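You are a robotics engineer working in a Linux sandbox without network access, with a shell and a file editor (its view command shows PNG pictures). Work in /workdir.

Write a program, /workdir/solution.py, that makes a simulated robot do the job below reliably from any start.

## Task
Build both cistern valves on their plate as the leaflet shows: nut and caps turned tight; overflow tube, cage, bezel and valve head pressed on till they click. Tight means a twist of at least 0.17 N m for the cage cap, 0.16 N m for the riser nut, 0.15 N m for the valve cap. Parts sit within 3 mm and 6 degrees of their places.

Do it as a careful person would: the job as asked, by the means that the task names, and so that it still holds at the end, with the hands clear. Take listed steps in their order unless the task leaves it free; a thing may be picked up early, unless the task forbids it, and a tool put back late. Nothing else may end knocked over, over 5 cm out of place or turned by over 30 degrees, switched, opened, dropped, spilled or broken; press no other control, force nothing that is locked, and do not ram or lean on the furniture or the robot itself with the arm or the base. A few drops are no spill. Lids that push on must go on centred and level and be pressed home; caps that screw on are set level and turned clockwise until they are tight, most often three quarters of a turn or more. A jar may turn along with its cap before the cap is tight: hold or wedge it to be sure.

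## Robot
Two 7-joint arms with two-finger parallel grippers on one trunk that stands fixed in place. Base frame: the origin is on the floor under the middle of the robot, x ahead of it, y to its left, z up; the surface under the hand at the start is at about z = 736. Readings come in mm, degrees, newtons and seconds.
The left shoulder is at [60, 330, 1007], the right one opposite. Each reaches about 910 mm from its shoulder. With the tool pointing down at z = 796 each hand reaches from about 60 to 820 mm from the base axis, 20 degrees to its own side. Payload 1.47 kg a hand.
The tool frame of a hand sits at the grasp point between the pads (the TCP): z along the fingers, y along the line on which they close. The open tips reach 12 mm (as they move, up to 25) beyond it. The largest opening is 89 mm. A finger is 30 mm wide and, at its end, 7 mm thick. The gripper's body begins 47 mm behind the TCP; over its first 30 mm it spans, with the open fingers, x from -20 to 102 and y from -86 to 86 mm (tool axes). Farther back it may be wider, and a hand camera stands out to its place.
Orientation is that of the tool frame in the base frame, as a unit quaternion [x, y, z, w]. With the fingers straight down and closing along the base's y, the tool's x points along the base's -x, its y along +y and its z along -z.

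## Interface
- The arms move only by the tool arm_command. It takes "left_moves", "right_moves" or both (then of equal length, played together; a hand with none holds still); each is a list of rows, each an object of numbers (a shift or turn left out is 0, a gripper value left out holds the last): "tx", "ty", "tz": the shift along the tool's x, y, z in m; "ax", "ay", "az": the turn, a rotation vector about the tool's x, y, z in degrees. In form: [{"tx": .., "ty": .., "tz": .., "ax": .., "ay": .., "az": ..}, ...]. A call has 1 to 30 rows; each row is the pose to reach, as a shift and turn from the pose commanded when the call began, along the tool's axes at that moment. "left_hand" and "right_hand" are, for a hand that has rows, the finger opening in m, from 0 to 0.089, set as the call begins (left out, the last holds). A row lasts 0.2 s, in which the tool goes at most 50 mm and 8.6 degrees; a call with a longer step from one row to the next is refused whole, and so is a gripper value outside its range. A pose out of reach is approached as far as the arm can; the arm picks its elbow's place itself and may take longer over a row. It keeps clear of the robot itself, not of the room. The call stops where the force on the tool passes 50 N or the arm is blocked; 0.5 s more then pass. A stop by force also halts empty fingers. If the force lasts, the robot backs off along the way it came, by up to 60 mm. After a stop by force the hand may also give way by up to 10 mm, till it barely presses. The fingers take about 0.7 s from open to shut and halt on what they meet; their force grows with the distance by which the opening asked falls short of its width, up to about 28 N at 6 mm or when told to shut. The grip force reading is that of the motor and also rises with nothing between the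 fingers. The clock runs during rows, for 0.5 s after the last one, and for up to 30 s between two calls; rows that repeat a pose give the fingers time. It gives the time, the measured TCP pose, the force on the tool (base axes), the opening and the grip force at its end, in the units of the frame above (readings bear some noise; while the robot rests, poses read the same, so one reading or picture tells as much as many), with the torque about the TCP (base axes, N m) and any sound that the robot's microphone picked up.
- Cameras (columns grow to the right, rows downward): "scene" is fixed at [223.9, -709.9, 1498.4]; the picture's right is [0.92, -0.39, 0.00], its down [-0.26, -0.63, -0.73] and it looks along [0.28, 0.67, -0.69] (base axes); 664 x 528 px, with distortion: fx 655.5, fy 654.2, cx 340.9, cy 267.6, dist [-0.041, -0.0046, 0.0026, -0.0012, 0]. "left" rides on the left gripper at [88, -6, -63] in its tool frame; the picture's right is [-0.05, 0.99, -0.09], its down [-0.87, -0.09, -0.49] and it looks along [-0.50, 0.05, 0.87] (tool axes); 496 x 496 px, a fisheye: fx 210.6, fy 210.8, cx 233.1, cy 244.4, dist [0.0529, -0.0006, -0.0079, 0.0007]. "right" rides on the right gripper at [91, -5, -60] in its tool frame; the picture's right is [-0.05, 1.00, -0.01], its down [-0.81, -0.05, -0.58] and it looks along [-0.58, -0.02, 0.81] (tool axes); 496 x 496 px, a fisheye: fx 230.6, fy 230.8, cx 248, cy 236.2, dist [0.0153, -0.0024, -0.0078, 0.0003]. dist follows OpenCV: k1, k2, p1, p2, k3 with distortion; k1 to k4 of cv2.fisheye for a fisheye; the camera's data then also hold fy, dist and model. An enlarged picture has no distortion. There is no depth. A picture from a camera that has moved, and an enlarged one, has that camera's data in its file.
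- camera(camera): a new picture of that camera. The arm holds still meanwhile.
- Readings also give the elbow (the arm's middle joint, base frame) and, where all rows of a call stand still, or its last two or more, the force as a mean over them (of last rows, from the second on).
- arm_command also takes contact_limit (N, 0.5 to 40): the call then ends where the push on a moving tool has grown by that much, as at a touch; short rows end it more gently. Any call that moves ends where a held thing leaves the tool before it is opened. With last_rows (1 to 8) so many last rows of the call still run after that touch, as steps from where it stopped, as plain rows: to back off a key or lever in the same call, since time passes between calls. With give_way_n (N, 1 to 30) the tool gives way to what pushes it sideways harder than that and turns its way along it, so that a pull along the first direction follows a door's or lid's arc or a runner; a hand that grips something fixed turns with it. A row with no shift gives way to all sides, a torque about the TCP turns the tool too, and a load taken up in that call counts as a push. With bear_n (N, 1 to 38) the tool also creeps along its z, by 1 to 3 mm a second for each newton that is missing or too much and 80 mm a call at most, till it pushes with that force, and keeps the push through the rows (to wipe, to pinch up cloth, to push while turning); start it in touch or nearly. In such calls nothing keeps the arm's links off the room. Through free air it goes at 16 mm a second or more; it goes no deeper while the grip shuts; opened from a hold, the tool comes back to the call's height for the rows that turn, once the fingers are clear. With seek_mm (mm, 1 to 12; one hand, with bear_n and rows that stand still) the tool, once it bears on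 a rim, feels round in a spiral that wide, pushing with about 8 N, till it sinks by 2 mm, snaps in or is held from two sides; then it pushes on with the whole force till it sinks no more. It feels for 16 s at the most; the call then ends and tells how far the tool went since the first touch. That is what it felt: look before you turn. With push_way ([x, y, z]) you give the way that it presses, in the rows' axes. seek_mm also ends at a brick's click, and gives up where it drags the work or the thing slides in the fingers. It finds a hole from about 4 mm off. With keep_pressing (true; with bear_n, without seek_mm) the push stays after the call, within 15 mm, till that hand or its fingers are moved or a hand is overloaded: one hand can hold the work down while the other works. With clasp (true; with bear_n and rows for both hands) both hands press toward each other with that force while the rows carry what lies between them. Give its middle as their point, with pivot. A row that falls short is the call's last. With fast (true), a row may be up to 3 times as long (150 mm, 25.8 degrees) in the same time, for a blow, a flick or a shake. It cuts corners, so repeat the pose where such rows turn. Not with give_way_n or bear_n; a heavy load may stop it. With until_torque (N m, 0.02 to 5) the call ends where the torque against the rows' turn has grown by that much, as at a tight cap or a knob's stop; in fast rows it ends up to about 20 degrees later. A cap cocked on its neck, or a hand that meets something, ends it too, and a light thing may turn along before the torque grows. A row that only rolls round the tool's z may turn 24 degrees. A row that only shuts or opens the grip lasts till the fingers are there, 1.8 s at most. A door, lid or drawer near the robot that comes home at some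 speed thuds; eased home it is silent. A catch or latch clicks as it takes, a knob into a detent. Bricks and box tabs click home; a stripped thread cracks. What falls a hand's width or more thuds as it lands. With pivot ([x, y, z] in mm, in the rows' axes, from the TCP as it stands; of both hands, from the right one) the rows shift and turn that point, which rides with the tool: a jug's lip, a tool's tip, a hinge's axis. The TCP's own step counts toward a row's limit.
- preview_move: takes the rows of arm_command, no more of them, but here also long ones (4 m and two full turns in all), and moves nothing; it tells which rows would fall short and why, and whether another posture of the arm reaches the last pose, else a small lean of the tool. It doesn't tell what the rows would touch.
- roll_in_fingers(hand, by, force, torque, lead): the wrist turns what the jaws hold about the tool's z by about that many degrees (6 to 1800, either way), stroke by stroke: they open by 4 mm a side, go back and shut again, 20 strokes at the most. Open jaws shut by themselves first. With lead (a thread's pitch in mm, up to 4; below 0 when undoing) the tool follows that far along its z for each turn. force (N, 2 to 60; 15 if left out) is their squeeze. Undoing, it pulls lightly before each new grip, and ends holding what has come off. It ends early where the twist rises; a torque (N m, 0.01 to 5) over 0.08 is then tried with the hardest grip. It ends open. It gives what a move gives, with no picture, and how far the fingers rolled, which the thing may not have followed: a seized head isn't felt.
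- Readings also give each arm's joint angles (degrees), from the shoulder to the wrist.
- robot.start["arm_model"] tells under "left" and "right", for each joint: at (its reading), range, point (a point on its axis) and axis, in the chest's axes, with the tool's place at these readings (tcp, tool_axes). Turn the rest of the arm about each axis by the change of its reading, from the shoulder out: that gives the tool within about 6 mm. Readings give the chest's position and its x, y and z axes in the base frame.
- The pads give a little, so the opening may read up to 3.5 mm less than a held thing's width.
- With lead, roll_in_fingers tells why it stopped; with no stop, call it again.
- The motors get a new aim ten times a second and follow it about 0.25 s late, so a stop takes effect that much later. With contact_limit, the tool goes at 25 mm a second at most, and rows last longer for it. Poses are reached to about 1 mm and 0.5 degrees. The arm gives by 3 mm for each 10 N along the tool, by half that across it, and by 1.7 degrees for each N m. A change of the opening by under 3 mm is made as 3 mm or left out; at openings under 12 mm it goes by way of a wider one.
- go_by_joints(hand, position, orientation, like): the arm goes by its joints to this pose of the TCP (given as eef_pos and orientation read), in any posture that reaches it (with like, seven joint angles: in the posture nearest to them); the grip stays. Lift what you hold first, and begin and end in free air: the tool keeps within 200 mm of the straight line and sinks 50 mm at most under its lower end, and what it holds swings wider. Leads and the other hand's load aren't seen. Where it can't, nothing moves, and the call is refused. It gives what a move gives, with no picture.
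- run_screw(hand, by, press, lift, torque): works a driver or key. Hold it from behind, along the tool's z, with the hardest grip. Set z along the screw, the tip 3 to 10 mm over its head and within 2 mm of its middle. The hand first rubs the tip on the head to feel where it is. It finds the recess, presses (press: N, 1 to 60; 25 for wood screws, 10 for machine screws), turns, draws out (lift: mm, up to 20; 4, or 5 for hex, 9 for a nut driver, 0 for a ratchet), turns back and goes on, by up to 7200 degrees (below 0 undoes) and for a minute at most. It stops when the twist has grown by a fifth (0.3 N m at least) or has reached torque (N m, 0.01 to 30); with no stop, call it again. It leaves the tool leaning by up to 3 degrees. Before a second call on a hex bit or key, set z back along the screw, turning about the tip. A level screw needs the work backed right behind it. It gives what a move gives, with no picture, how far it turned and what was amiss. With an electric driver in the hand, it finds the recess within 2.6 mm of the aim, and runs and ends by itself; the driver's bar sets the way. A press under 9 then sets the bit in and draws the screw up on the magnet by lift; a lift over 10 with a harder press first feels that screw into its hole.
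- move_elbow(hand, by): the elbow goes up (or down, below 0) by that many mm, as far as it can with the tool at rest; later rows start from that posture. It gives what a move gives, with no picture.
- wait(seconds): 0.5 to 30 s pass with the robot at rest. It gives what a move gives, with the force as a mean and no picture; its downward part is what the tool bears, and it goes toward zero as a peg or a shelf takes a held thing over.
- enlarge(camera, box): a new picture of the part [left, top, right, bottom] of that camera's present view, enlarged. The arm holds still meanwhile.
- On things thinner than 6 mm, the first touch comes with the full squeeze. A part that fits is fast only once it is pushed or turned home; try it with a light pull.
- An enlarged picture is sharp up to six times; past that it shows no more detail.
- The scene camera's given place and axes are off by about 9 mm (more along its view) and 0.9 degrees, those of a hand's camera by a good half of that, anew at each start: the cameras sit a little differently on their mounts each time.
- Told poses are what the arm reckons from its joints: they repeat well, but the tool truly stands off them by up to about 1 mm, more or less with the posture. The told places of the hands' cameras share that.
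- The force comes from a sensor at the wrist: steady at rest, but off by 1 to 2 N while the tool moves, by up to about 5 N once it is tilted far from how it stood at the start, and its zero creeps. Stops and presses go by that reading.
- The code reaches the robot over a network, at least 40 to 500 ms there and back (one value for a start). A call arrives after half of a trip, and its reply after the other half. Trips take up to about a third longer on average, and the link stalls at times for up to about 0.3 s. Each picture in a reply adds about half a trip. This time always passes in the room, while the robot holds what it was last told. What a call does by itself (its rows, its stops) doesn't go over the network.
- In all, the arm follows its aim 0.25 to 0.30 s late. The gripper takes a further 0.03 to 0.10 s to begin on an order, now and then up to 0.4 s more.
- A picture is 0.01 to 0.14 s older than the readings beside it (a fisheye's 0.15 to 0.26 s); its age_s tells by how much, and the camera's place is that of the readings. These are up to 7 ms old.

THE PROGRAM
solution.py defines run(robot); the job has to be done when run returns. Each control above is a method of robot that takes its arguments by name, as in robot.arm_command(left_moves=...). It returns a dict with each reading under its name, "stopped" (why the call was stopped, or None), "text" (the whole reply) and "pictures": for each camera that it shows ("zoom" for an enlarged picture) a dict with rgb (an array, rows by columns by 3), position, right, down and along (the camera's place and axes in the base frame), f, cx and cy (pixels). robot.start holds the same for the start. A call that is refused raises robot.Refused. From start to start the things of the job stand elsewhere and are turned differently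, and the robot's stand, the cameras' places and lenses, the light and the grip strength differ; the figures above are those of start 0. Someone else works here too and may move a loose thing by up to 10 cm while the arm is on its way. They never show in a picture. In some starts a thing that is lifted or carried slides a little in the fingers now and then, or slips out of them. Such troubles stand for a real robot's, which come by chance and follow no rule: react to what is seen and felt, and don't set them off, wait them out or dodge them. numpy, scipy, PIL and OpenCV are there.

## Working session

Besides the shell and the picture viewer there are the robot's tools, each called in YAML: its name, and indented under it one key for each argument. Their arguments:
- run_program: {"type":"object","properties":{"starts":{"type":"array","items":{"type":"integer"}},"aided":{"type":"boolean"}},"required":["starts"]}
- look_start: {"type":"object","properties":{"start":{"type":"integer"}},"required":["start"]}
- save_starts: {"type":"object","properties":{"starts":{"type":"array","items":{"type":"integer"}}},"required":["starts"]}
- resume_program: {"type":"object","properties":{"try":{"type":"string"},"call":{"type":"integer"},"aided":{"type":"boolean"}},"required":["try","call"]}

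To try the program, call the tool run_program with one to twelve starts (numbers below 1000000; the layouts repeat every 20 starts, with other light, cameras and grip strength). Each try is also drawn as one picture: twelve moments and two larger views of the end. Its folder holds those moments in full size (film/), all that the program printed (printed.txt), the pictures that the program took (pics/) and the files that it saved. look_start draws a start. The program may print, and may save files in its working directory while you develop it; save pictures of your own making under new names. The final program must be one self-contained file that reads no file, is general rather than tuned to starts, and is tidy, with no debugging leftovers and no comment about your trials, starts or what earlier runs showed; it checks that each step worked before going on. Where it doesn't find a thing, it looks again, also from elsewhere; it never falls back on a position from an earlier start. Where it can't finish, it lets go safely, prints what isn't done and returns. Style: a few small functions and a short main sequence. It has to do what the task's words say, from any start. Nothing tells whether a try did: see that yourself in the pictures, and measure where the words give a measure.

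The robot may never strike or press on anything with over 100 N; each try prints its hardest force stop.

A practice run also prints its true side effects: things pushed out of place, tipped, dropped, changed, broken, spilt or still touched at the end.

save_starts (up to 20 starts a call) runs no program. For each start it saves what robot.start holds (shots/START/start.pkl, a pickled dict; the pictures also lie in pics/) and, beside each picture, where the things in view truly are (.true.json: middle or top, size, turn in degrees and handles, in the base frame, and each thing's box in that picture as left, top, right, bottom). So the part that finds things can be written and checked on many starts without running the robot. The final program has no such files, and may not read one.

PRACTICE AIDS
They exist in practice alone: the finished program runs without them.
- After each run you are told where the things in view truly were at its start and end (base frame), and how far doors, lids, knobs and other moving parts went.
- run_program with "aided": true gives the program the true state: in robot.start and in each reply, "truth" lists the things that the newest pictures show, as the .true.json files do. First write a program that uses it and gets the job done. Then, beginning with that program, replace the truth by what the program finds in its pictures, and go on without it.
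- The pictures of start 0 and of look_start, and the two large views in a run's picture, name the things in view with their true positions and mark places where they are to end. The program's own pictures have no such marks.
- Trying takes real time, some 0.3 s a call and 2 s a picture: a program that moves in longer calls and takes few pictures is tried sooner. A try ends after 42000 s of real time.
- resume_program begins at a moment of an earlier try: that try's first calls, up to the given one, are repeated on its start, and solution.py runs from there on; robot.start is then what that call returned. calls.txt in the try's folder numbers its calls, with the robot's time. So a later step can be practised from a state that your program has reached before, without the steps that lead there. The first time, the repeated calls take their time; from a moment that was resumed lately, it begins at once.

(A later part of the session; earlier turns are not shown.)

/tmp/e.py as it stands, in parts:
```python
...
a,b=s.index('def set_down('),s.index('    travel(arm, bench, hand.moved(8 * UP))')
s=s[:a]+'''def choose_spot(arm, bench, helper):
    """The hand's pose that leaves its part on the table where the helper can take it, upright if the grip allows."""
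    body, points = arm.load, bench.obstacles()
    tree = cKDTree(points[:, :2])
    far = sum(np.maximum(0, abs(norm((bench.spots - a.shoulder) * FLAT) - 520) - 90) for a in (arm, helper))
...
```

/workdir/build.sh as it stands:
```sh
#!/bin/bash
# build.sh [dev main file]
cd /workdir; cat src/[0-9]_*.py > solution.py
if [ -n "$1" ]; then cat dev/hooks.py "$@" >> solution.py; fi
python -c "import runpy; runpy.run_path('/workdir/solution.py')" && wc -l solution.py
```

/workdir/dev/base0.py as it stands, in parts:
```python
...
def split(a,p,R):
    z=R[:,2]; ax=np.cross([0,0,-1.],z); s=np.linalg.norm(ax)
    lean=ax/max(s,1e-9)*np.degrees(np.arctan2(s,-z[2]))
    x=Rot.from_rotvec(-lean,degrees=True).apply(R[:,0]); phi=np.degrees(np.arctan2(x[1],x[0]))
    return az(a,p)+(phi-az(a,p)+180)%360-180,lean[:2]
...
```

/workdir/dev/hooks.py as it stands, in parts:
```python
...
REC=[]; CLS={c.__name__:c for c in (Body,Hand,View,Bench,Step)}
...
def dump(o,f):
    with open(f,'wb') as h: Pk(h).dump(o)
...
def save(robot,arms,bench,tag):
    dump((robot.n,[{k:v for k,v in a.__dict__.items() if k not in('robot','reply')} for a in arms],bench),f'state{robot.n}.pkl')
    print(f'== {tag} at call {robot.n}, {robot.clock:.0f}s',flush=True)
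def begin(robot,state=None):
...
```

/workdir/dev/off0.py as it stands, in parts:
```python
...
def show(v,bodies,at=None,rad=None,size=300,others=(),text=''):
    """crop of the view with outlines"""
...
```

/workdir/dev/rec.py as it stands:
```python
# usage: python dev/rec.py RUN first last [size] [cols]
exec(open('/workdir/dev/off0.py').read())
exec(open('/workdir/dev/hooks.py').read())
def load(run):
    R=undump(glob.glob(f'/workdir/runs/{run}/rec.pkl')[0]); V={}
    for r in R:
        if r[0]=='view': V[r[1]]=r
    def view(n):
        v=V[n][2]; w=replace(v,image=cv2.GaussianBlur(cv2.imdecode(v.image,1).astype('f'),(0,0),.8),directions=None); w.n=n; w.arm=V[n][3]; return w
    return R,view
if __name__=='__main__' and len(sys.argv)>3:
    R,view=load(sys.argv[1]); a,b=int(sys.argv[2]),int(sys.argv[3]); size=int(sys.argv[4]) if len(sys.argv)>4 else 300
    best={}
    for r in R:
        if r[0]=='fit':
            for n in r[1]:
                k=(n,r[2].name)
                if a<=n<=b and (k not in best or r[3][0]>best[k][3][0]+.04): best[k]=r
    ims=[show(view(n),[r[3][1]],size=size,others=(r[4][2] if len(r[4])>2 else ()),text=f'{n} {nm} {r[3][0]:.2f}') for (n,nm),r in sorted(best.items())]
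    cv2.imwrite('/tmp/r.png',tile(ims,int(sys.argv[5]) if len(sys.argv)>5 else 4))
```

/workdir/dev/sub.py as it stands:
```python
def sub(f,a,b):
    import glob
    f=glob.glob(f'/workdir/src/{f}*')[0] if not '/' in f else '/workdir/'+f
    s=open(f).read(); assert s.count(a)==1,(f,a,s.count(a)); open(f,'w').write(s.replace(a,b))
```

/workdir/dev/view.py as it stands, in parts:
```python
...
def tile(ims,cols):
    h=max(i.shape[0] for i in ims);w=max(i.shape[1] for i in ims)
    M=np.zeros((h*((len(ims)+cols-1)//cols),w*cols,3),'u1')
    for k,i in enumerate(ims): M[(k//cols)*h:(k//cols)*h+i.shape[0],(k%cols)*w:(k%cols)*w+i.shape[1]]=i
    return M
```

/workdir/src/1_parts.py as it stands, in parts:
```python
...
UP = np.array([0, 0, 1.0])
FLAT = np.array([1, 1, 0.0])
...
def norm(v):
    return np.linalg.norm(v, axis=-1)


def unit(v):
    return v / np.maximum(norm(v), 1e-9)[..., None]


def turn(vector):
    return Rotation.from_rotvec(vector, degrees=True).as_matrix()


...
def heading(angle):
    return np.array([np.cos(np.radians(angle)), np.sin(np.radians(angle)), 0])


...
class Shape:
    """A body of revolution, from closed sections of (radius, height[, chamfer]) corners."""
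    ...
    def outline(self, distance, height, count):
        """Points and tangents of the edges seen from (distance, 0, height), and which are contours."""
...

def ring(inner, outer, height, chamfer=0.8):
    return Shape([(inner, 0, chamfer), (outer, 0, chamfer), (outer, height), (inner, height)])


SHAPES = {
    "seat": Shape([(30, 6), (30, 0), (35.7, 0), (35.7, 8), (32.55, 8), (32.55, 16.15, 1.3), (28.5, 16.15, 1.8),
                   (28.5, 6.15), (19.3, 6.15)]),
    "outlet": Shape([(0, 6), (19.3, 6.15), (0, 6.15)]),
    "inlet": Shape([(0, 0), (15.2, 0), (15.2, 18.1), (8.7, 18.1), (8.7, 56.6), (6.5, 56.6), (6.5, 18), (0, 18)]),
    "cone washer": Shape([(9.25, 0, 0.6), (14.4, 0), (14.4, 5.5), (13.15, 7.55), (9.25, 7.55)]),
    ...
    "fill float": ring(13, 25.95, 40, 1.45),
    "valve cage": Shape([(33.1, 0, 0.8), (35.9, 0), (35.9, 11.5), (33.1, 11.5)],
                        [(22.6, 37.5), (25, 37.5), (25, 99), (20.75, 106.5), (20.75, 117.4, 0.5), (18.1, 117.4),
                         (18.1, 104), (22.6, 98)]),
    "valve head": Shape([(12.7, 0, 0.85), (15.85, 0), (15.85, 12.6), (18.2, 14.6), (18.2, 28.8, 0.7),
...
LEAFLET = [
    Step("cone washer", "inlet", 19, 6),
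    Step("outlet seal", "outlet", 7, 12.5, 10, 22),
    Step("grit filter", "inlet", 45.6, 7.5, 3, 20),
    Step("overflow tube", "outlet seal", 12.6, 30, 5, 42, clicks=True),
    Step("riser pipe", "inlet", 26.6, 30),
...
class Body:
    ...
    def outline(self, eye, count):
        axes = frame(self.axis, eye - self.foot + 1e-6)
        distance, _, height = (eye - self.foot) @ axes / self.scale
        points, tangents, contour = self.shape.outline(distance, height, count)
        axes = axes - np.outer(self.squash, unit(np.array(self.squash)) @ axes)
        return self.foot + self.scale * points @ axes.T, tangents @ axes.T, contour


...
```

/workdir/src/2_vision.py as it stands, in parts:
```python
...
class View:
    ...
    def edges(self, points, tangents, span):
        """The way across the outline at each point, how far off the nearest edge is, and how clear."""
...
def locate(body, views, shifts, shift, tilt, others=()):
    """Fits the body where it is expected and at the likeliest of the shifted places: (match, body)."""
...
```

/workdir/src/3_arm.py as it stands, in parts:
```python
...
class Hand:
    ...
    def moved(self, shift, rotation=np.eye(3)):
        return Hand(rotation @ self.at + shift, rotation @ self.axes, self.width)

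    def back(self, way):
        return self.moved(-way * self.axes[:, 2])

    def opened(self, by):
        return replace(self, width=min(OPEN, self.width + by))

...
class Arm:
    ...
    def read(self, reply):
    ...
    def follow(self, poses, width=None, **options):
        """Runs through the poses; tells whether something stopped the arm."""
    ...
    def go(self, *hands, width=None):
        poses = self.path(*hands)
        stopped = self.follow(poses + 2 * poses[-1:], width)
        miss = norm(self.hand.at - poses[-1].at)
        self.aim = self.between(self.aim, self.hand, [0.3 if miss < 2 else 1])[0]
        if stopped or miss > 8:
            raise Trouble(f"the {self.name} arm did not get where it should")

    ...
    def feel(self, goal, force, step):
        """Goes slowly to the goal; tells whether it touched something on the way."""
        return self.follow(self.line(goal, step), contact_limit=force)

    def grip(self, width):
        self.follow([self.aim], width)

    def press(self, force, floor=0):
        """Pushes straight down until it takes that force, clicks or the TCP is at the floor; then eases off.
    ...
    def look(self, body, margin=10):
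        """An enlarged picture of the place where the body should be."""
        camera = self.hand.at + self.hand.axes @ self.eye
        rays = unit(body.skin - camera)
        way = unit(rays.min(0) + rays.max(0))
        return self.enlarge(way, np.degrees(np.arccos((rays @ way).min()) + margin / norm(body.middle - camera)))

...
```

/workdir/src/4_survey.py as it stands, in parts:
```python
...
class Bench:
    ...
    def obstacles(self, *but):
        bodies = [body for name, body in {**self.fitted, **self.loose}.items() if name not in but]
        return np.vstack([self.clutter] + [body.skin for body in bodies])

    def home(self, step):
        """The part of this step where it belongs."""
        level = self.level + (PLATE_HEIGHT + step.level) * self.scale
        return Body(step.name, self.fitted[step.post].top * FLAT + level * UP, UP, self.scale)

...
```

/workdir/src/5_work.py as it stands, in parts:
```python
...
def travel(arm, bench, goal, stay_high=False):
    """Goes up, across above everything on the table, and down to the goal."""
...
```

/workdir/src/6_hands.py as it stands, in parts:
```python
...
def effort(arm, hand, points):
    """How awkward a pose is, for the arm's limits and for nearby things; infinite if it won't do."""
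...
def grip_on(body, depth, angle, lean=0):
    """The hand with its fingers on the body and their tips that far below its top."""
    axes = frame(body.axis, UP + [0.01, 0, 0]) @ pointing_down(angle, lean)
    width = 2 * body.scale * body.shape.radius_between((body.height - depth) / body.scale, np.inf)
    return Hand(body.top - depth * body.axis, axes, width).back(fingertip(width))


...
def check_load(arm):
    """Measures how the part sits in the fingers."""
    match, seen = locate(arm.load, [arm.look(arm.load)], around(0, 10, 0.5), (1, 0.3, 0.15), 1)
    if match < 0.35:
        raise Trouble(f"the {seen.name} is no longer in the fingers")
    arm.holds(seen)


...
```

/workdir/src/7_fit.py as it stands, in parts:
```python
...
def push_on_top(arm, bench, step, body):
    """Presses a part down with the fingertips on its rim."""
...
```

View /tmp/r.png

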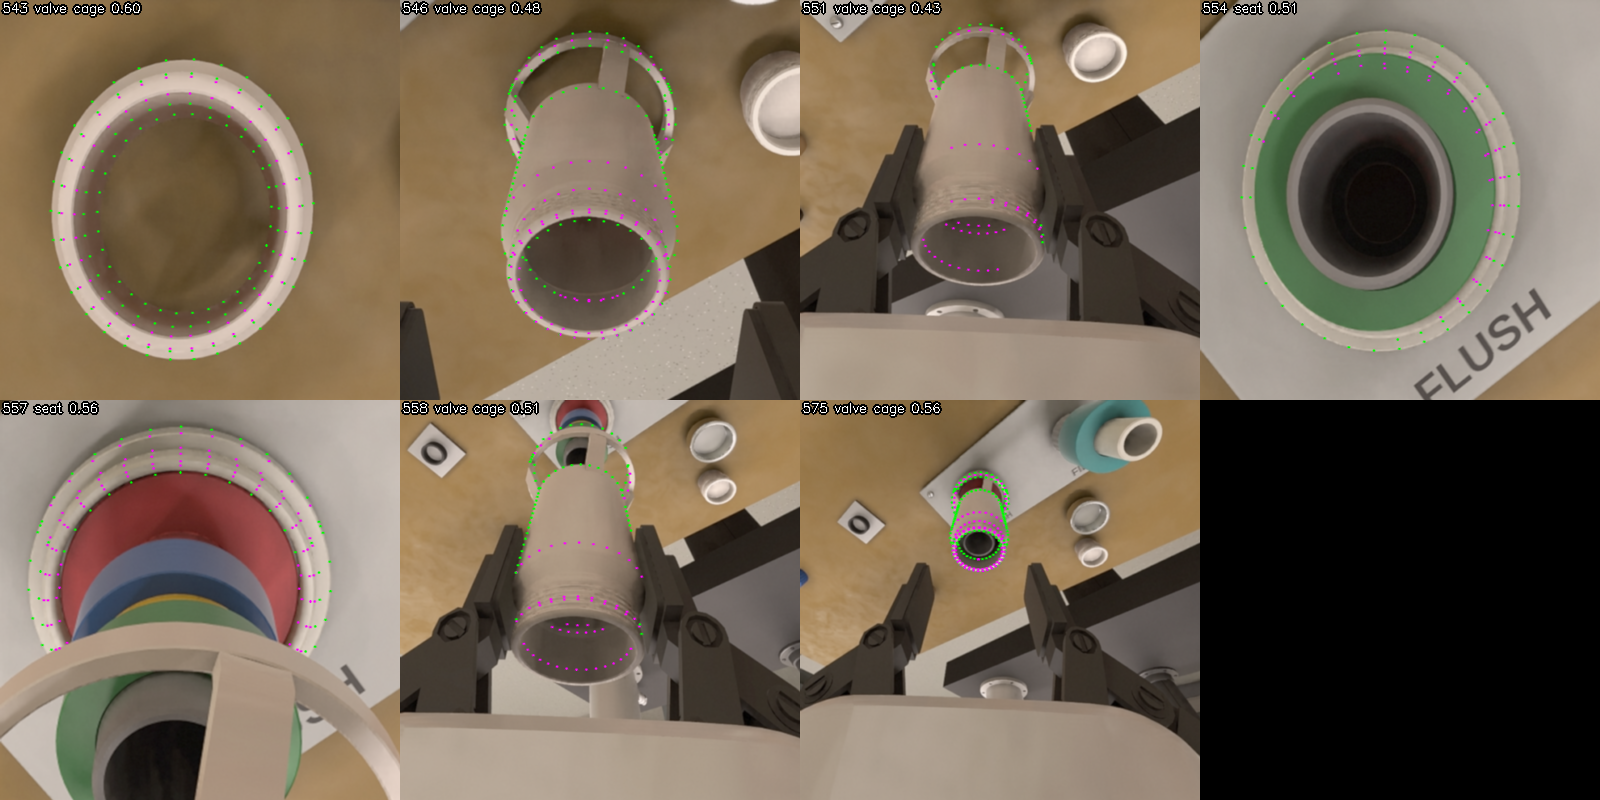

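```bash
cd /workdir && cat > dev/prof.py <<'EOF'
# refine a shape from recorded close-ups: python dev/prof.py NAME RUN[,RUN..] [first last]
import sys; ARGS=sys.argv[1:]; sys.argv=sys.argv[:1]
exec(open('/workdir/dev/rec.py').read())
import re
def sections(name):
    got=[]
    class S:
        def __init__(s,*a): s.a=a
    g={'Shape':S}; src=open('/workdir/src/1_parts.py').read()
    exec(src[src.index('def ring('):src.index('TINTS')],g)
    return [[list(c) for c in sec] for sec in g['SHAPES'][name].a]
def groups(name,runs,a=0,b=1e9,least=.33):
    G=[]
    for run in runs:
        R,view=load(run)
        for r in R:
            if r[0]=='locate' and r[2].name==name and a<=r[1][0]<=b and r[3][0]>least and not norm(np.array(r[2].squash)):
                G.append([r[3][1],[view(n) for n in r[1]],r[4][3] if len(r[4])>3 else ()])
    return G
def refine(name,G,secs=None,rounds=8):
    secs=secs or sections(name)
    keys=sorted({(k,c[k]) for s in secs for c in s for k in range(len(c)) if c[k]!=0})
    x0=np.array([v for k,v in keys],float); x=x0.copy()
    def build(x): 
        d=dict(zip(keys,x)); return [[tuple(round(float(d.get((k,v),0)),4) for k,v in enumerate(c)) for c in s] for s in secs]
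    for it in range(rounds):
        sh=SHAPES[name]=Shape(*build(x))
        D=np.array([(Shape(*build(x+.05*e)).corner-sh.corner)/.05 for e in np.eye(len(x))])
        DS=np.array([(Shape(*build(x+.05*e)).side-sh.side)/.05 for e in np.eye(len(x))])
        n=len(x); A=np.zeros((n+6*len(G),)*2); B=np.zeros(len(A)); pri=np.array([4 if k==2 else .3 for k,v in keys]); A[:n,:n]=np.diag(pri); B[:n]=pri*(x0-x); ms=[]
        span=max(.5,2-.3*it)
        for gi,g in enumerate(G):
            body,V,oth=g; J=slice(n+6*gi,n+6*gi+6); A[J,J]+=np.eye(6)*.5; m=t=0
            for v in V:
                v.riders=[r for r in v.riders if getattr(r,'name','')!=name]
                P,T,w=v.outline(body,oth,96)
                if not len(P): continue
                ac,off,cl=v.edges(P,T,span); m+=w@(cl*np.exp(-(off/.5)**2)); t+=w.sum()
                z=(P-body.foot)@body.axis; rad=P-body.foot-z[:,None]*body.axis; q=np.c_[norm(rad),z]/body.scale
                s=np.clip(((q[:,None]-sh.corner)*sh.side).sum(2)/(sh.side**2).sum(1),0,1); i=norm(q[:,None]-sh.corner-s[...,None]*sh.side).argmin(1); s=s[np.arange(len(i)),i]
                d=D[:,i]+s[:,None]*DS[:,i]
                S=np.zeros((len(P),len(A))); S[:,:n]=body.scale*(d[...,0]*(unit(rad)*ac).sum(1)+d[...,1]*(ac@body.axis)).T
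                S[:,J]=np.c_[ac,np.radians(np.cross(P-body.middle,ac))]
                w=2*np.maximum(w,.5)*cl/(1+(3*off/span)**2)**2
                A+=S.T*w@S; B+=S.T@(w*off)
            ms.append(m/max(t,1))
        for k in (0,1):
            i=max((i for i in range(n) if keys[i][0]==k and (k,keys[i][1]) in ANCH),key=lambda i:keys[i][1],default=None)
            if i is not None: A[i,i]+=1e5; B[i]+=1e5*(x0[i]-x[i])
        st=np.linalg.solve(A,B); x=x+st[:n]
        for gi,g in enumerate(G):
            s=st[n+6*gi:][:6]; b=g[0]; ax=turn(s[3:])@b.axis; g[0]=replace(b,foot=b.middle+s[:3]-ax*b.height/2,axis=ax)
        if it in(0,rounds-1): print(np.array(ms))
    sd=np.sqrt(np.diag(np.linalg.inv(A)))[:n]
    print(name,' '.join(f'{"rzc"[k]}{v}>{a:.2f}'+('?' if s>.25 else '') for (k,v),a,s in zip(keys,x,sd)))
    SHAPES[name]=Shape(*build(x))
if ARGS:
    for name in ARGS[0].split(','):
        ANCH=[(0,25.0 if name=='valve cage' else SHAPES[name].radius)]
        G=groups(name,ARGS[1].split(','),*map(int,ARGS[2:]))
        refine(name,G)
    cv2.imwrite('/tmp/r.png',tile([show(v,[g[0]],g[0].middle,norm(g[0].skin-g[0].middle).max()*1.1,330,g[2],str(v.n)) for g in G for v in g[1]][:12],4))
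EOF
python dev/prof.py "valve cage" 027_start1
```

```text
[0.36 0.33 0.43 0.43 0.41 0.43 0.38 0.54 0.52 0.68]
[0.48 0.57 0.6  0.62 0.63 0.61 0.48 0.65 0.62 0.82]
valve cage r18.1>18.30 r20.75>20.88 r22.6>22.43 r25>25.00 r33.1>32.48 r35.9>35.58 z11.5>10.22 z37.5>36.82 z98>97.83? z99>98.24 z104>102.11? z106.5>107.25 z117.4>116.98 c0.5>0.15 c0.8>0.55
```

View /tmp/r.png

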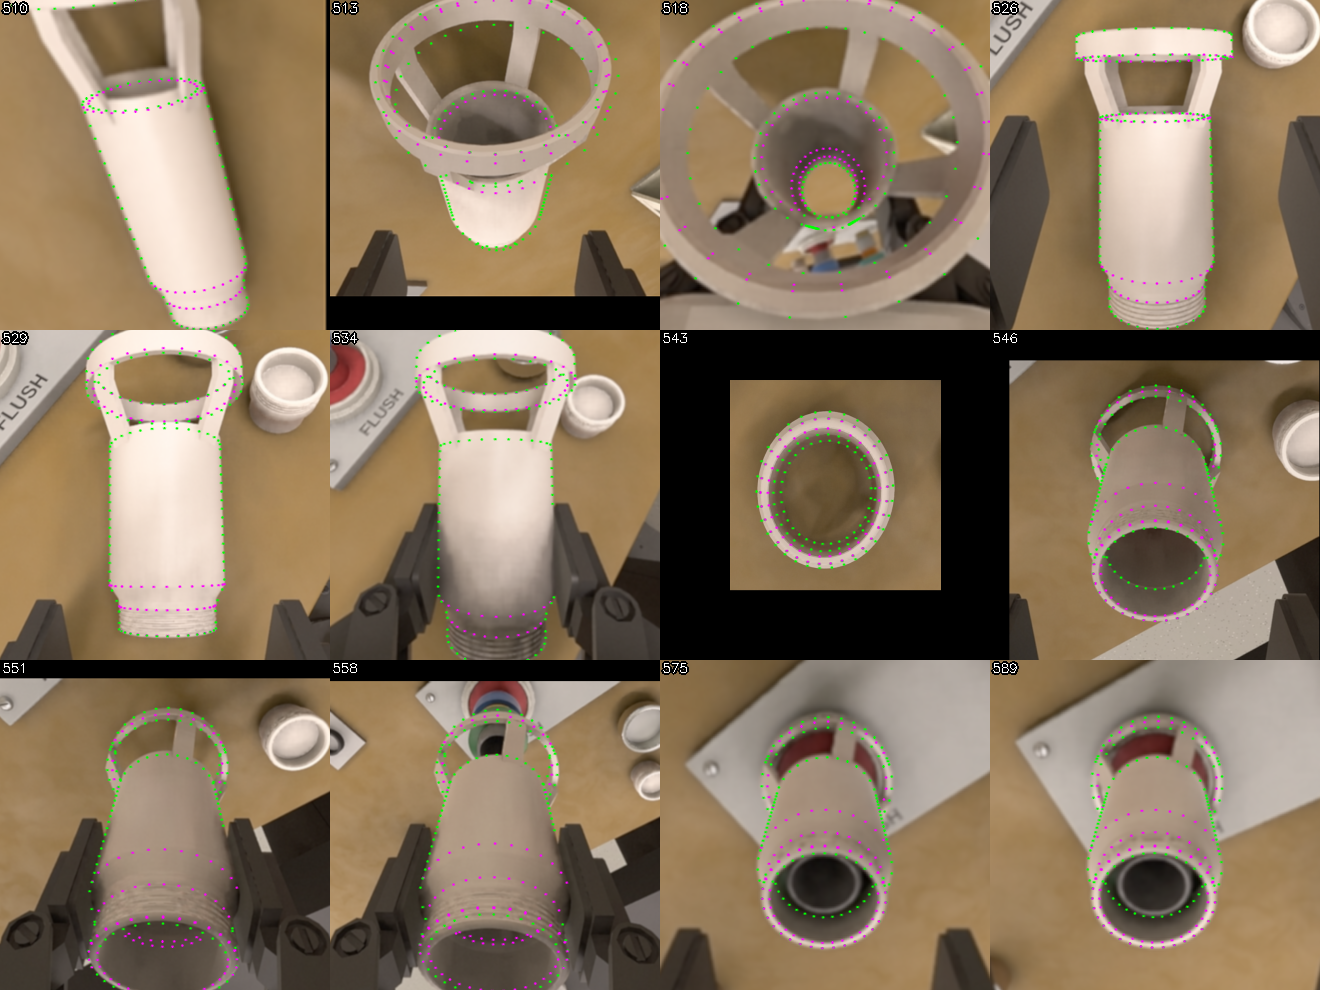

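```bash
cd /workdir && cat > /tmp/e.py <<'EOF'
exec(open('dev/sub.py').read())
sub('1_','''Shape([(33.1, 0, 0.8), (35.9, 0), (35.9, 11.5), (33.1, 11.5)],
                        [(22.6, 37.5), (25, 37.5), (25, 99), (20.75, 106.5), (20.75, 117.4, 0.5), (18.1, 117.4),
                         (18.1, 104), (22.6, 98)]),''','''Shape([(32.6, 0, 0.6), (35.6, 0), (35.6, 10.5), (32.6, 10.5)],
                        [(22.45, 37.1), (25, 37.1), (25, 98.5), (20.85, 107.5), (20.85, 117.3), (18.3, 117.3),
                         (18.3, 102.5), (22.45, 98)]),''')
sub('6_','''    match, seen = locate(arm.load, [arm.look(arm.load)], around''','''    view = replace(arm.look(arm.load), riders=[arm.hand])
    match, seen = locate(arm.load, [view], around''')
EOF
python /tmp/e.py; cat > dev/m_x.py <<'EOF'
def run(robot):
    try:
        robot,arms,bench=begin(robot,'/workdir/runs/028_start1/state754.pkl')
        step=LEAFLET[13]; home=bench.home(step); body=home.moved(1.5*UP)
        arm=arms[0]; robot.quiet=True; start=arm.aim
        def watch():
            robot.camera(camera='scene')
            print(' truth',[(x['name'],x['yaw'],x['tilt'],x['foot_top_z']) for x in (robot.last.get('truth') or []) if 'cage' in str(x)])
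        for down,way in ((0,heading(90)),(12,heading(90)),(0,heading(0)),(0,UP),(6,heading(-90))):
            arm.go(start.moved(20*UP),width=60); arm.go(start)
            rest,m0=arm.force,arm.moment
            arm.follow([arm.aim]*3,0,give_way_n=1); print('grip',arm.force-rest,arm.hand.at-start.at); L=[]
            for k in range(3):
                arm.follow([arm.aim.moved(.1*(arm.force-rest)*FLAT+.35*((arm.force-rest)[2]-down)*UP)])
            for k in range(30):
                arm.follow([arm.aim.moved(way*(1 if way[2] else .3))])
                L.append('%s%s%s'%((arm.force-rest).round().astype(int),'%.2f'%norm((arm.moment-m0+np.cross(.132*UP,arm.force-rest))[:2]),arm.reply.get('heard','')))
                if arm.reply.get('heard') or norm(arm.force[:2])>25: break
            print('   ',*L)
            arm.go(start,width=60); watch(); arm.go(start.moved(50*UP))
            push_on_top(arm,bench,replace(step,clicks=True,push=36),body); watch()
        save(robot,arms,bench,'end')
    except Trouble:
        print(robot.last['text']); traceback.print_exc(file=sys.stdout)
    finally: dump(REC,'rec.pkl'); print(' '*4000)
EOF
./build.sh dev/m_x.py
```

```text
1350 solution.py
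```

resume_program:
  try: "028_start1"
  call: 754
  aided: true

```text
start 1: the program ran to its end; ended at 1573 s after 296 calls; force stops 1, the hardest at 50 N; side effects: none; picture: runs/029_start1/film.png
truly, at the start (base frame, mm): outlet seal middle [369.0, -340.0, 740.0], turned -61.0 degrees; half flush float middle [668.0, -175.0, 744.0], turned 117.0 degrees; float spacer middle [528.0, -521.0, 740.0], turned 84.0 degrees; full flush float middle [597.0, -430.0, 740.0], turned -10.0 degrees; ring button middle [438.0, 221.0, 743.0], turned 143.0 degrees; centre button middle [321.0, -424.0, 744.0], turned 123.0 degrees; cone washer middle [548.0, 130.0, 735.0], turned 42.0 degrees; grit filter middle [707.0, 114.0, 742.0], turned -158.0 degrees; riser pipe middle [472.0, -191.0, 776.0], turned 167.0 degrees; float stop middle [663.0, -92.0, 738.0], turned 174.0 degrees; fill float middle [424.0, 132.0, 751.0], turned -77.0 degrees; diaphragm middle [607.0, -87.0, 739.0], turned 87.0 degrees; overflow tube middle [332.0, 98.0, 748.0], turned 176.0 degrees; valve cage middle [777.0, 219.0, 764.0], turned -137.0 degrees; cage cap middle [385.0, 331.0, 743.0], turned 14.0 degrees; button bezel middle [399.0, -74.0, 745.0], turned 24.0 degrees
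truly, at the end (base frame, mm): outlet seal middle [512.0, 19.0, 757.0], turned -33.0 degrees; ring button middle [438.0, 221.0, 743.0], turned 143.0 degrees; centre button middle [321.0, -424.0, 744.0], turned 123.0 degrees; riser pipe middle [504.0, -105.0, 813.0], turned 167.0 degrees; float stop middle [504.0, -106.0, 782.0], turned 41.0 degrees; fill float middle [504.0, -105.0, 809.0], turned -124.0 degrees; diaphragm middle [607.0, -87.0, 739.0], turned 87.0 degrees; valve cage middle [513.0, 19.0, 809.0], turned 83.0 degrees; cage cap middle [513.0, 19.0, 869.0], turned -129.0 degrees; button bezel middle [399.0, -74.0, 745.0], turned 24.0 degrees; riser nut middle [504.0, -106.0, 764.0], turned 70.0 degrees; valve head middle [504.0, -105.0, 859.0], turned -33.0 degrees; valve cap middle [625.0, 386.0, 740.0], turned -85.0 degrees; tube holder middle [601.0, 188.0, 738.0], turned -90.0 degrees; leaflet middle [836.0, -158.0, 858.0], turned -98.0 degrees
```

```bash
cd /workdir && grep -v '^ *$\|^  #' runs/029_start1/printed.txt | sed 's/  */ /g' | cut -c1-700 | head -50
```

```text
grip [ 0.2 0.1 -0.2] [ 0.2 -0.16 -0.09]
 [0 0 0]0.06 [ 2 -2 0]0.35 [ 1 -2 0]0.32 [ 1 -2 0]0.31 [ 1 -2 0]0.32 [ 3 -4 0]0.72 [ 1 -1 0]0.08pop
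 truth [('valve cage', 77.0, 0, [750.0, 868.0]), ('cage cap', -136.0, 0, [857.0, 881.0])]
 press #789 [ 40. 900.24] 905.6:3(1) 905.8:6(2) 905.6:8(2) 905.6:12(3) 905.6:15(4) 905.6:17(3) 905.6:20(3) 905.6:23(5) 905.6:25(3) 905.6:28(5) 905.6:30(3) 905.6:33(5) 905.6:36(5) 905.6:39(5) 905.6:41(5) 905.6:0(1) drift [-0.1 0.1]
 truth [('valve cage', 77.0, 0, [750.0, 868.0]), ('cage cap', -136.0, 0, [857.0, 881.0])]
grip [ 0. -0.3 0.1] [-0.2 0.04 0.51]
 [-3 2 10]0.25 [-3 2 10]0.26 [-3 0 10]0.19 [-2 0 10]0.13 [-1 -2 9]0.35 [-1 -2 10]0.35 [-1 -2 9]0.31 [-1 -3 9]0.46 [-1 -3 9]0.47 [-1 -3 9]0.42 [-1 -3 9]0.43 [-1 -3 9]0.42 [-1 -3 9]0.37 [-1 -3 9]0.37 [ 0 -2 6]0.21 [-1 -2 10]0.31 [-1 -2 10]0.26 [-1 -3 10]0.44 [-1 -3 10]0.43 [-1 -4 10]0.43 [-1 -4 10]0.43 [-1 -4 9]0.40 [-1 -4 9]0.42 [-1 -4 9]0.43 [-1 -4 9]0.44 [-1 -4 9]0.51 [-1 -5 9]0.56 [ 0 -4 10]0.51 [-1 -4 10]0.50 [ 0 -4 10]0.43
 truth [('valve cage', 79.0, 0, [752.0, 869.0]), ('cage cap', -134.0, 0, [858.0, 882.0])]
 press #851 [ 40. 900.24] 907.0:3(2) 906.9:6(1) 906.8:8(1) 906.8:11(2) 906.7:14(1) 906.7:16(2) 906.7:19(1) 906.6:22(2) 906.5:24(2) 905.6:24(2) 905.6:28(3) 905.6:31(4) 905.6:33(2) 905.6:36(4) 905.6:38(2) 905.6:41(3) 905.7:-0(2) drift [-0.3 -0.3]
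 truth [('valve cage', 79.0, 0, [750.0, 868.0]), ('cage cap', -134.0, 0, [857.0, 881.0])]
grip [ 0. -0.1 0.2] [-0. 0.04 0.21]
 [0 0 0]0.02 [0 0 0]0.03 [-1 0 0]0.16 [0 0 0]0.16 [-2 1 1]0.26 [-1 0 0]0.21 [-3 0 0]0.25 [-3 0 1]0.23 [-4 1 1]0.34 [-4 0 1]0.33 [-4 0 1]0.37 [-5 1 1]0.38 [-5 1 1]0.39 [-5 1 2]0.39 [-5 1 1]0.50 [-5 1 1]0.43 [-6 1 2]0.43 [-6 1 2]0.46 [-6 1 2]0.46 [-6 1 3]0.36 [-6 1 3]0.36 [-7 2 5]0.31 [-7 1 5]0.36 [-7 2 5]0.31 [-7 2 6]0.34 [-7 2 4]0.41 [-7 2 4]0.38 [-8 2 5]0.36 [-8 2 5]0.35 [-8 2 5]0.33
 truth [('valve cage', 79.0, 0, [752.0, 869.0]), ('cage cap', -134.0, 0, [858.0, 882.0])]
 press #913 [ 40. 900.24] 907.0:3(1) 906.9:5(2) 906.9:8(2) 906.7:11(2) 906.6:14(2) 906.6:17(2) 906.5:19(2) 906.4:22(2) 906.2:24(1) 905.6:26(3) 905.6:29(4) 905.6:31(3) 905.6:34(5) 905.6:37(5) 905.6:40(5) 905.6:42(5) 905.7:-0(1) drift [-0.6 0.4]
 truth [('valve cage', 79.0, 0, [750.0, 868.0]), ('cage cap', -134.0, 0, [857.0, 881.0])]
grip [ 0.1 -0.2 0.1] [-0.3 0.54 0.01]
 [0 0 0]0.03 [0 0 0]0.11 [0 0 0]0.12 [0 0 0]0.06 [0 0 0]0.03 [ 0 0 -1]0.06 [0 0 0]0.10 [0 0 0]0.04 [ 0 0 -1]0.11 [ 0 0 -1]0.15 [ 0 0 -1]0.15 [ 0 0 -1]0.09 [ 1 0 -1]0.18 [ 1 0 -1]0.23 [ 1 0 -1]0.18 [0 0 0]0.14 [0 0 0]0.05 [0 0 0]0.01 [ 0 0 -1]0.06 [0 0 0]0.15 [0 0 0]0.03 [ 0 0 -1]0.06 [ 0 0 -1]0.06 [ 0 0 -1]0.02 [ 0 0 -1]0.15 [ 0 0 -1]0.08 [0 0 0]0.09 [0 0 0]0.07 [ 0 0 -1]0.03 [ 0 0 -1]0.05
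 truth [('valve cage', 81.0, 0, [752.0, 869.0]), ('cage cap', -132.0, 0, [858.0, 882.0])]
 press #985 [ 40. 900.24] 907.1:3(1) 907.0:6(1) 907.0:9(1) 906.9:12(3) 906.9:15(2) 906.9:17(2) 906.8:20(2) 906.5:22(2) 906.3:23(2) 905.9:1(2) 905.9:4(2) 906.0:7(2) 906.0:9(2) 905.9:12(3) 905.9:15(4) 905.9:17(3) 905.9:20(4) 905.9:23(4) 905.9:25(4) 905.9:28(4) 905.9:30(4) 905.8:33(5) 905.9:36(5) 905.9:38(4) 905.9:41(6) 905.9:43(6) 905.6:2(2) drift [0. 0.]
 truth [('valve cage', 81.0, 0, [750.0, 868.0]), ('cage cap', -132.0, 0, [857.0, 881.0])]
grip [0.1 0.2 0.1] [-0.2 -0.26 -0.19]
 [-1 0 5]0.07 [0 2 5]0.23 [0 2 5]0.25 [0 2 5]0.23 [0 2 5]0.22 [-1 2 5]0.29 [0 2 5]0.19 [0 2 5]0.25 [0 2 5]0.25 [0 2 5]0.23 [0 2 5]0.22 [0 3 5]0.22 [0 4 5]0.25 [0 4 5]0.26 [-1 4 7]0.31 [-1 5 7]0.38 [-1 4 7]0.33 [-1 5 8]0.35 [-1 5 8]0.30 [-1 5 8]0.34 [-1 6 8]0.41 [-1 6 7]0.44 [-1 4 8]0.30 [-1 4 8]0.25 [-1 4 8]0.28 [-1 4 8]0.29 [-1 5 7]0.28 [-1 5 7]0.28 [-1 5 8]0.28 [-1 5 7]0.28
 truth [('valve cage', 83.0, 0, [752.0, 869.0]), ('cage cap', -129.0, 0, [858.0, 882.0])]
 press #1047 [ 40. 900.24] 907.1:3(1) 907.0:6(2) 907.0:8(2) 906.7:11(2) 906.6:14(2) 906.6:16(2) 906.5:19(2) 906.4:22(2) 906.3:23(2) 905.6:26(4) 905.6:29(4) 905.6:32(4) 905.5:35(5) 905.6:37(4) 905.5:40(6) 905.6:42(4) 905.6:1(2) drift [-0.3 -0.1]
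 truth [('valve cage', 83.0, 0, [750.0, 868.0]), ('cage cap', -129.0, 0, [857.0, 881.0])]
== end at call 1050, 1572s
```

```bash
cd /workdir && cat > dev/m_x.py <<'EOF'
def run(robot):
    try:
        robot,arms,bench=begin(robot,'/workdir/runs/028_start1/state754.pkl')
        step=LEAFLET[13]; home=bench.home(step); body=home.moved(1.5*UP)
        arm=arms[0]; robot.quiet=True; start=arm.aim
        def watch():
            robot.camera(camera='scene')
            print(' truth',[(x['name'],x['yaw'],x['tilt'],x['foot_top_z']) for x in (robot.last.get('truth') or []) if 'cage' in str(x)])
        for down,way in ((14,heading(90)),(0,UP),(6,heading(-90))):
            travel(arm,bench,replace(start.moved(20*UP),width=60)); arm.go(start)
            rest,m0=arm.force,arm.moment
            arm.follow([arm.aim]*3,0,give_way_n=1); print('grip',arm.force-rest,arm.hand.at-start.at); L=[]
            for k in range(8 if down else 0):
                arm.follow([arm.aim.moved(.12*(arm.force-rest)*FLAT+np.clip(.5*((arm.force-rest)[2]-down),-1.5,1)*UP)])
                L.append('%s%s'%((arm.force-rest).round().astype(int),arm.reply.get('heard','')))
            for k in range(30):
                arm.follow([arm.aim.moved(way*(1 if way[2] else .3))])
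                L.append('%s%s%s'%((arm.force-rest).round().astype(int),'%.2f'%norm((arm.moment-m0+np.cross(.132*UP,arm.force-rest))[:2]),arm.reply.get('heard','')))
                if arm.reply.get('heard') or norm(arm.force[:2])>25: break
            print('   ',*L)
            arm.go(start); arm.go(start.moved(6*UP)); arm.go(start.moved(2*UP))
            arm.go(start,width=60); watch(); arm.go(start.moved(50*UP))
            cage=bench.fitted['valve cage']; pts=bench.obstacles('valve cage')
            h=min((grip_on(cage,60,a,55) for a in range(0,360,10)),key=lambda h:effort(arm,h.opened(14),pts)).back(-12)
            travel(arm,bench,h.opened(14).back(50)); arm.feel(h,4,4); arm.follow([arm.aim]*3,0,give_way_n=1)
            arm.press(34,h.at[2]-6); arm.grip(64); arm.go(h.back(50)); watch()
        save(robot,arms,bench,'end')
    except Trouble:
        print(robot.last['text']); traceback.print_exc(file=sys.stdout)
    finally: dump(REC,'rec.pkl'); print(' '*4000)
EOF
./build.sh dev/m_x.py
```

```text
1355 solution.py
```

resume_program:
  try: "028_start1"
  call: 754
  aided: true

```text
start 1: the program ran to its end; ended at 1465 s after 146 calls; force stops 0; side effects: the hand isn't clear of outlet cage; picture: runs/030_start1/film.png
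truly, at the start (base frame, mm): outlet seal middle [369.0, -340.0, 740.0], turned -61.0 degrees; half flush float middle [668.0, -175.0, 744.0], turned 117.0 degrees; float spacer middle [528.0, -521.0, 740.0], turned 84.0 degrees; full flush float middle [597.0, -430.0, 740.0], turned -10.0 degrees; ring button middle [438.0, 221.0, 743.0], turned 143.0 degrees; centre button middle [321.0, -424.0, 744.0], turned 123.0 degrees; cone washer middle [548.0, 130.0, 735.0], turned 42.0 degrees; grit filter middle [707.0, 114.0, 742.0], turned -158.0 degrees; riser pipe middle [472.0, -191.0, 776.0], turned 167.0 degrees; float stop middle [663.0, -92.0, 738.0], turned 174.0 degrees; fill float middle [424.0, 132.0, 751.0], turned -77.0 degrees; diaphragm middle [607.0, -87.0, 739.0], turned 87.0 degrees; overflow tube middle [332.0, 98.0, 748.0], turned 176.0 degrees; valve cage middle [777.0, 219.0, 764.0], turned -137.0 degrees; cage cap middle [385.0, 331.0, 743.0], turned 14.0 degrees; button bezel middle [399.0, -74.0, 745.0], turned 24.0 degrees
truly, at the end (base frame, mm): outlet seal middle [512.0, 19.0, 757.0], turned -33.0 degrees; ring button middle [438.0, 221.0, 743.0], turned 143.0 degrees; centre button middle [321.0, -424.0, 744.0], turned 123.0 degrees; riser pipe middle [504.0, -105.0, 813.0], turned 167.0 degrees; float stop middle [504.0, -106.0, 782.0], turned 41.0 degrees; fill float middle [504.0, -105.0, 809.0], turned -124.0 degrees; diaphragm middle [607.0, -87.0, 739.0], turned 87.0 degrees; valve cage middle [513.0, 19.0, 809.0], turned 77.0 degrees; cage cap middle [513.0, 19.0, 869.0], turned -135.0 degrees; button bezel middle [399.0, -74.0, 745.0], turned 24.0 degrees; riser nut middle [504.0, -106.0, 764.0], turned 70.0 degrees;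 valve head middle [504.0, -105.0, 859.0], turned -33.0 degrees; valve cap middle [625.0, 386.0, 740.0], turned -85.0 degrees; tube holder middle [601.0, 188.0, 738.0], turned -90.0 degrees; leaflet middle [836.0, -158.0, 858.0], turned -98.0 degrees
```

```bash
cd /workdir && grep -v '^ *$\|^  #' runs/030_start1/printed.txt | sed 's/  */ /g' | cut -c1-700 | head -50
```

```text
grip [-0.4 0.5 2.7] [-0. -0.46 0.31]
 [-1 1 4] [-2 2 6] [0 0 8] [-2 3 10] [-2 2 13] [-2 2 13] [-3 2 14] [-2 1 14] [-2 1 14]0.08 [-2 1 14]0.14 [-1 0 13]0.15 [-1 0 13]0.15 [-1 0 13]0.17 [-1 0 13]0.11 [ 0 -2 12]0.40 [-2 -2 13]0.32 [-2 -2 13]0.32 [-2 -2 13]0.29 [-2 -3 12]0.50 [-1 -3 12]0.42 [-1 -3 12]0.48 [ 0 -5 11]0.58 [ 0 -5 11]0.62 [-2 -5 12]0.64 [-2 -5 12]0.62 [-1 -6 11]0.82 [-1 -6 11]0.73 [-1 -6 11]0.73 [-1 -6 11]0.76 [-1 -5 11]0.57pop
 truth [('valve cage', 78.0, 0, [752.0, 869.0]), ('cage cap', -135.0, 0, [858.0, 882.0])]
 press #809 [ 34. 806.65] 812.6:3(2) 812.5:7(3) 812.1:10(4) 812.0:12(4) 811.8:15(4) 811.6:18(4) 810.7:21(6)snap 810.8:-1(2) drift [0.3 0.8]
 truth [('valve cage', 77.0, 0, [750.0, 868.0]), ('cage cap', -135.0, 0, [857.0, 881.0])]
grip [ 1.4 -2.2 0.4] [-0. -0.76 0.81]
 [ 1 -1 -1]0.20 [ 1 -1 -4]0.20 [ 1 -2 -7]0.24 [ 1 -2 -10]0.21 [ 1 -2 -13]0.23 [ 0 0 -1]0.06pop
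 truth [('valve cage', 77.0, 0, [752.0, 869.0]), ('cage cap', -135.0, 0, [858.0, 882.0])]
 press #846 [ 34. 806.65] 812.9:4(2) 812.8:7(3) 812.7:11(4) 812.4:14(4) 812.3:15(3) 812.1:18(4) 811.2:21(7)snap 811.2:-1(1) drift [0.4 0.3]
 truth [('valve cage', 77.0, 0, [750.0, 868.0]), ('cage cap', -135.0, 0, [857.0, 881.0])]
grip [0.2 0. 0.1] [-0. -0.06 0.51]
 [-1 1 3] [-2 2 5] [-2 2 6] [-2 2 5] [0 0 6] [0 0 6] [0 0 6] [0 0 6] [-1 2 6]0.13 [-1 2 6]0.16 [-1 2 6]0.15 [0 2 6]0.14 [-2 3 7]0.32 [-2 3 7]0.37 [-2 3 7]0.39 [-1 5 7]0.50 [-1 5 7]0.55 [-2 5 8]0.65 [-2 5 7]0.75 [-1 4 8]0.47pop
 truth [('valve cage', 77.0, 0, [752.0, 869.0]), ('cage cap', -135.0, 0, [858.0, 882.0])]
 press #897 [ 34. 806.65] 813.0:3(1) 812.9:8(3) 812.8:11(3) 812.7:13(4) 812.6:16(5) 812.3:19(4) 811.1:21(6)snap 811.2:-1(2) drift [0.4 0.8]
 truth [('valve cage', 77.0, 0, [750.0, 868.0]), ('cage cap', -135.0, 0, [857.0, 881.0])]
== end at call 900, 1465s
```

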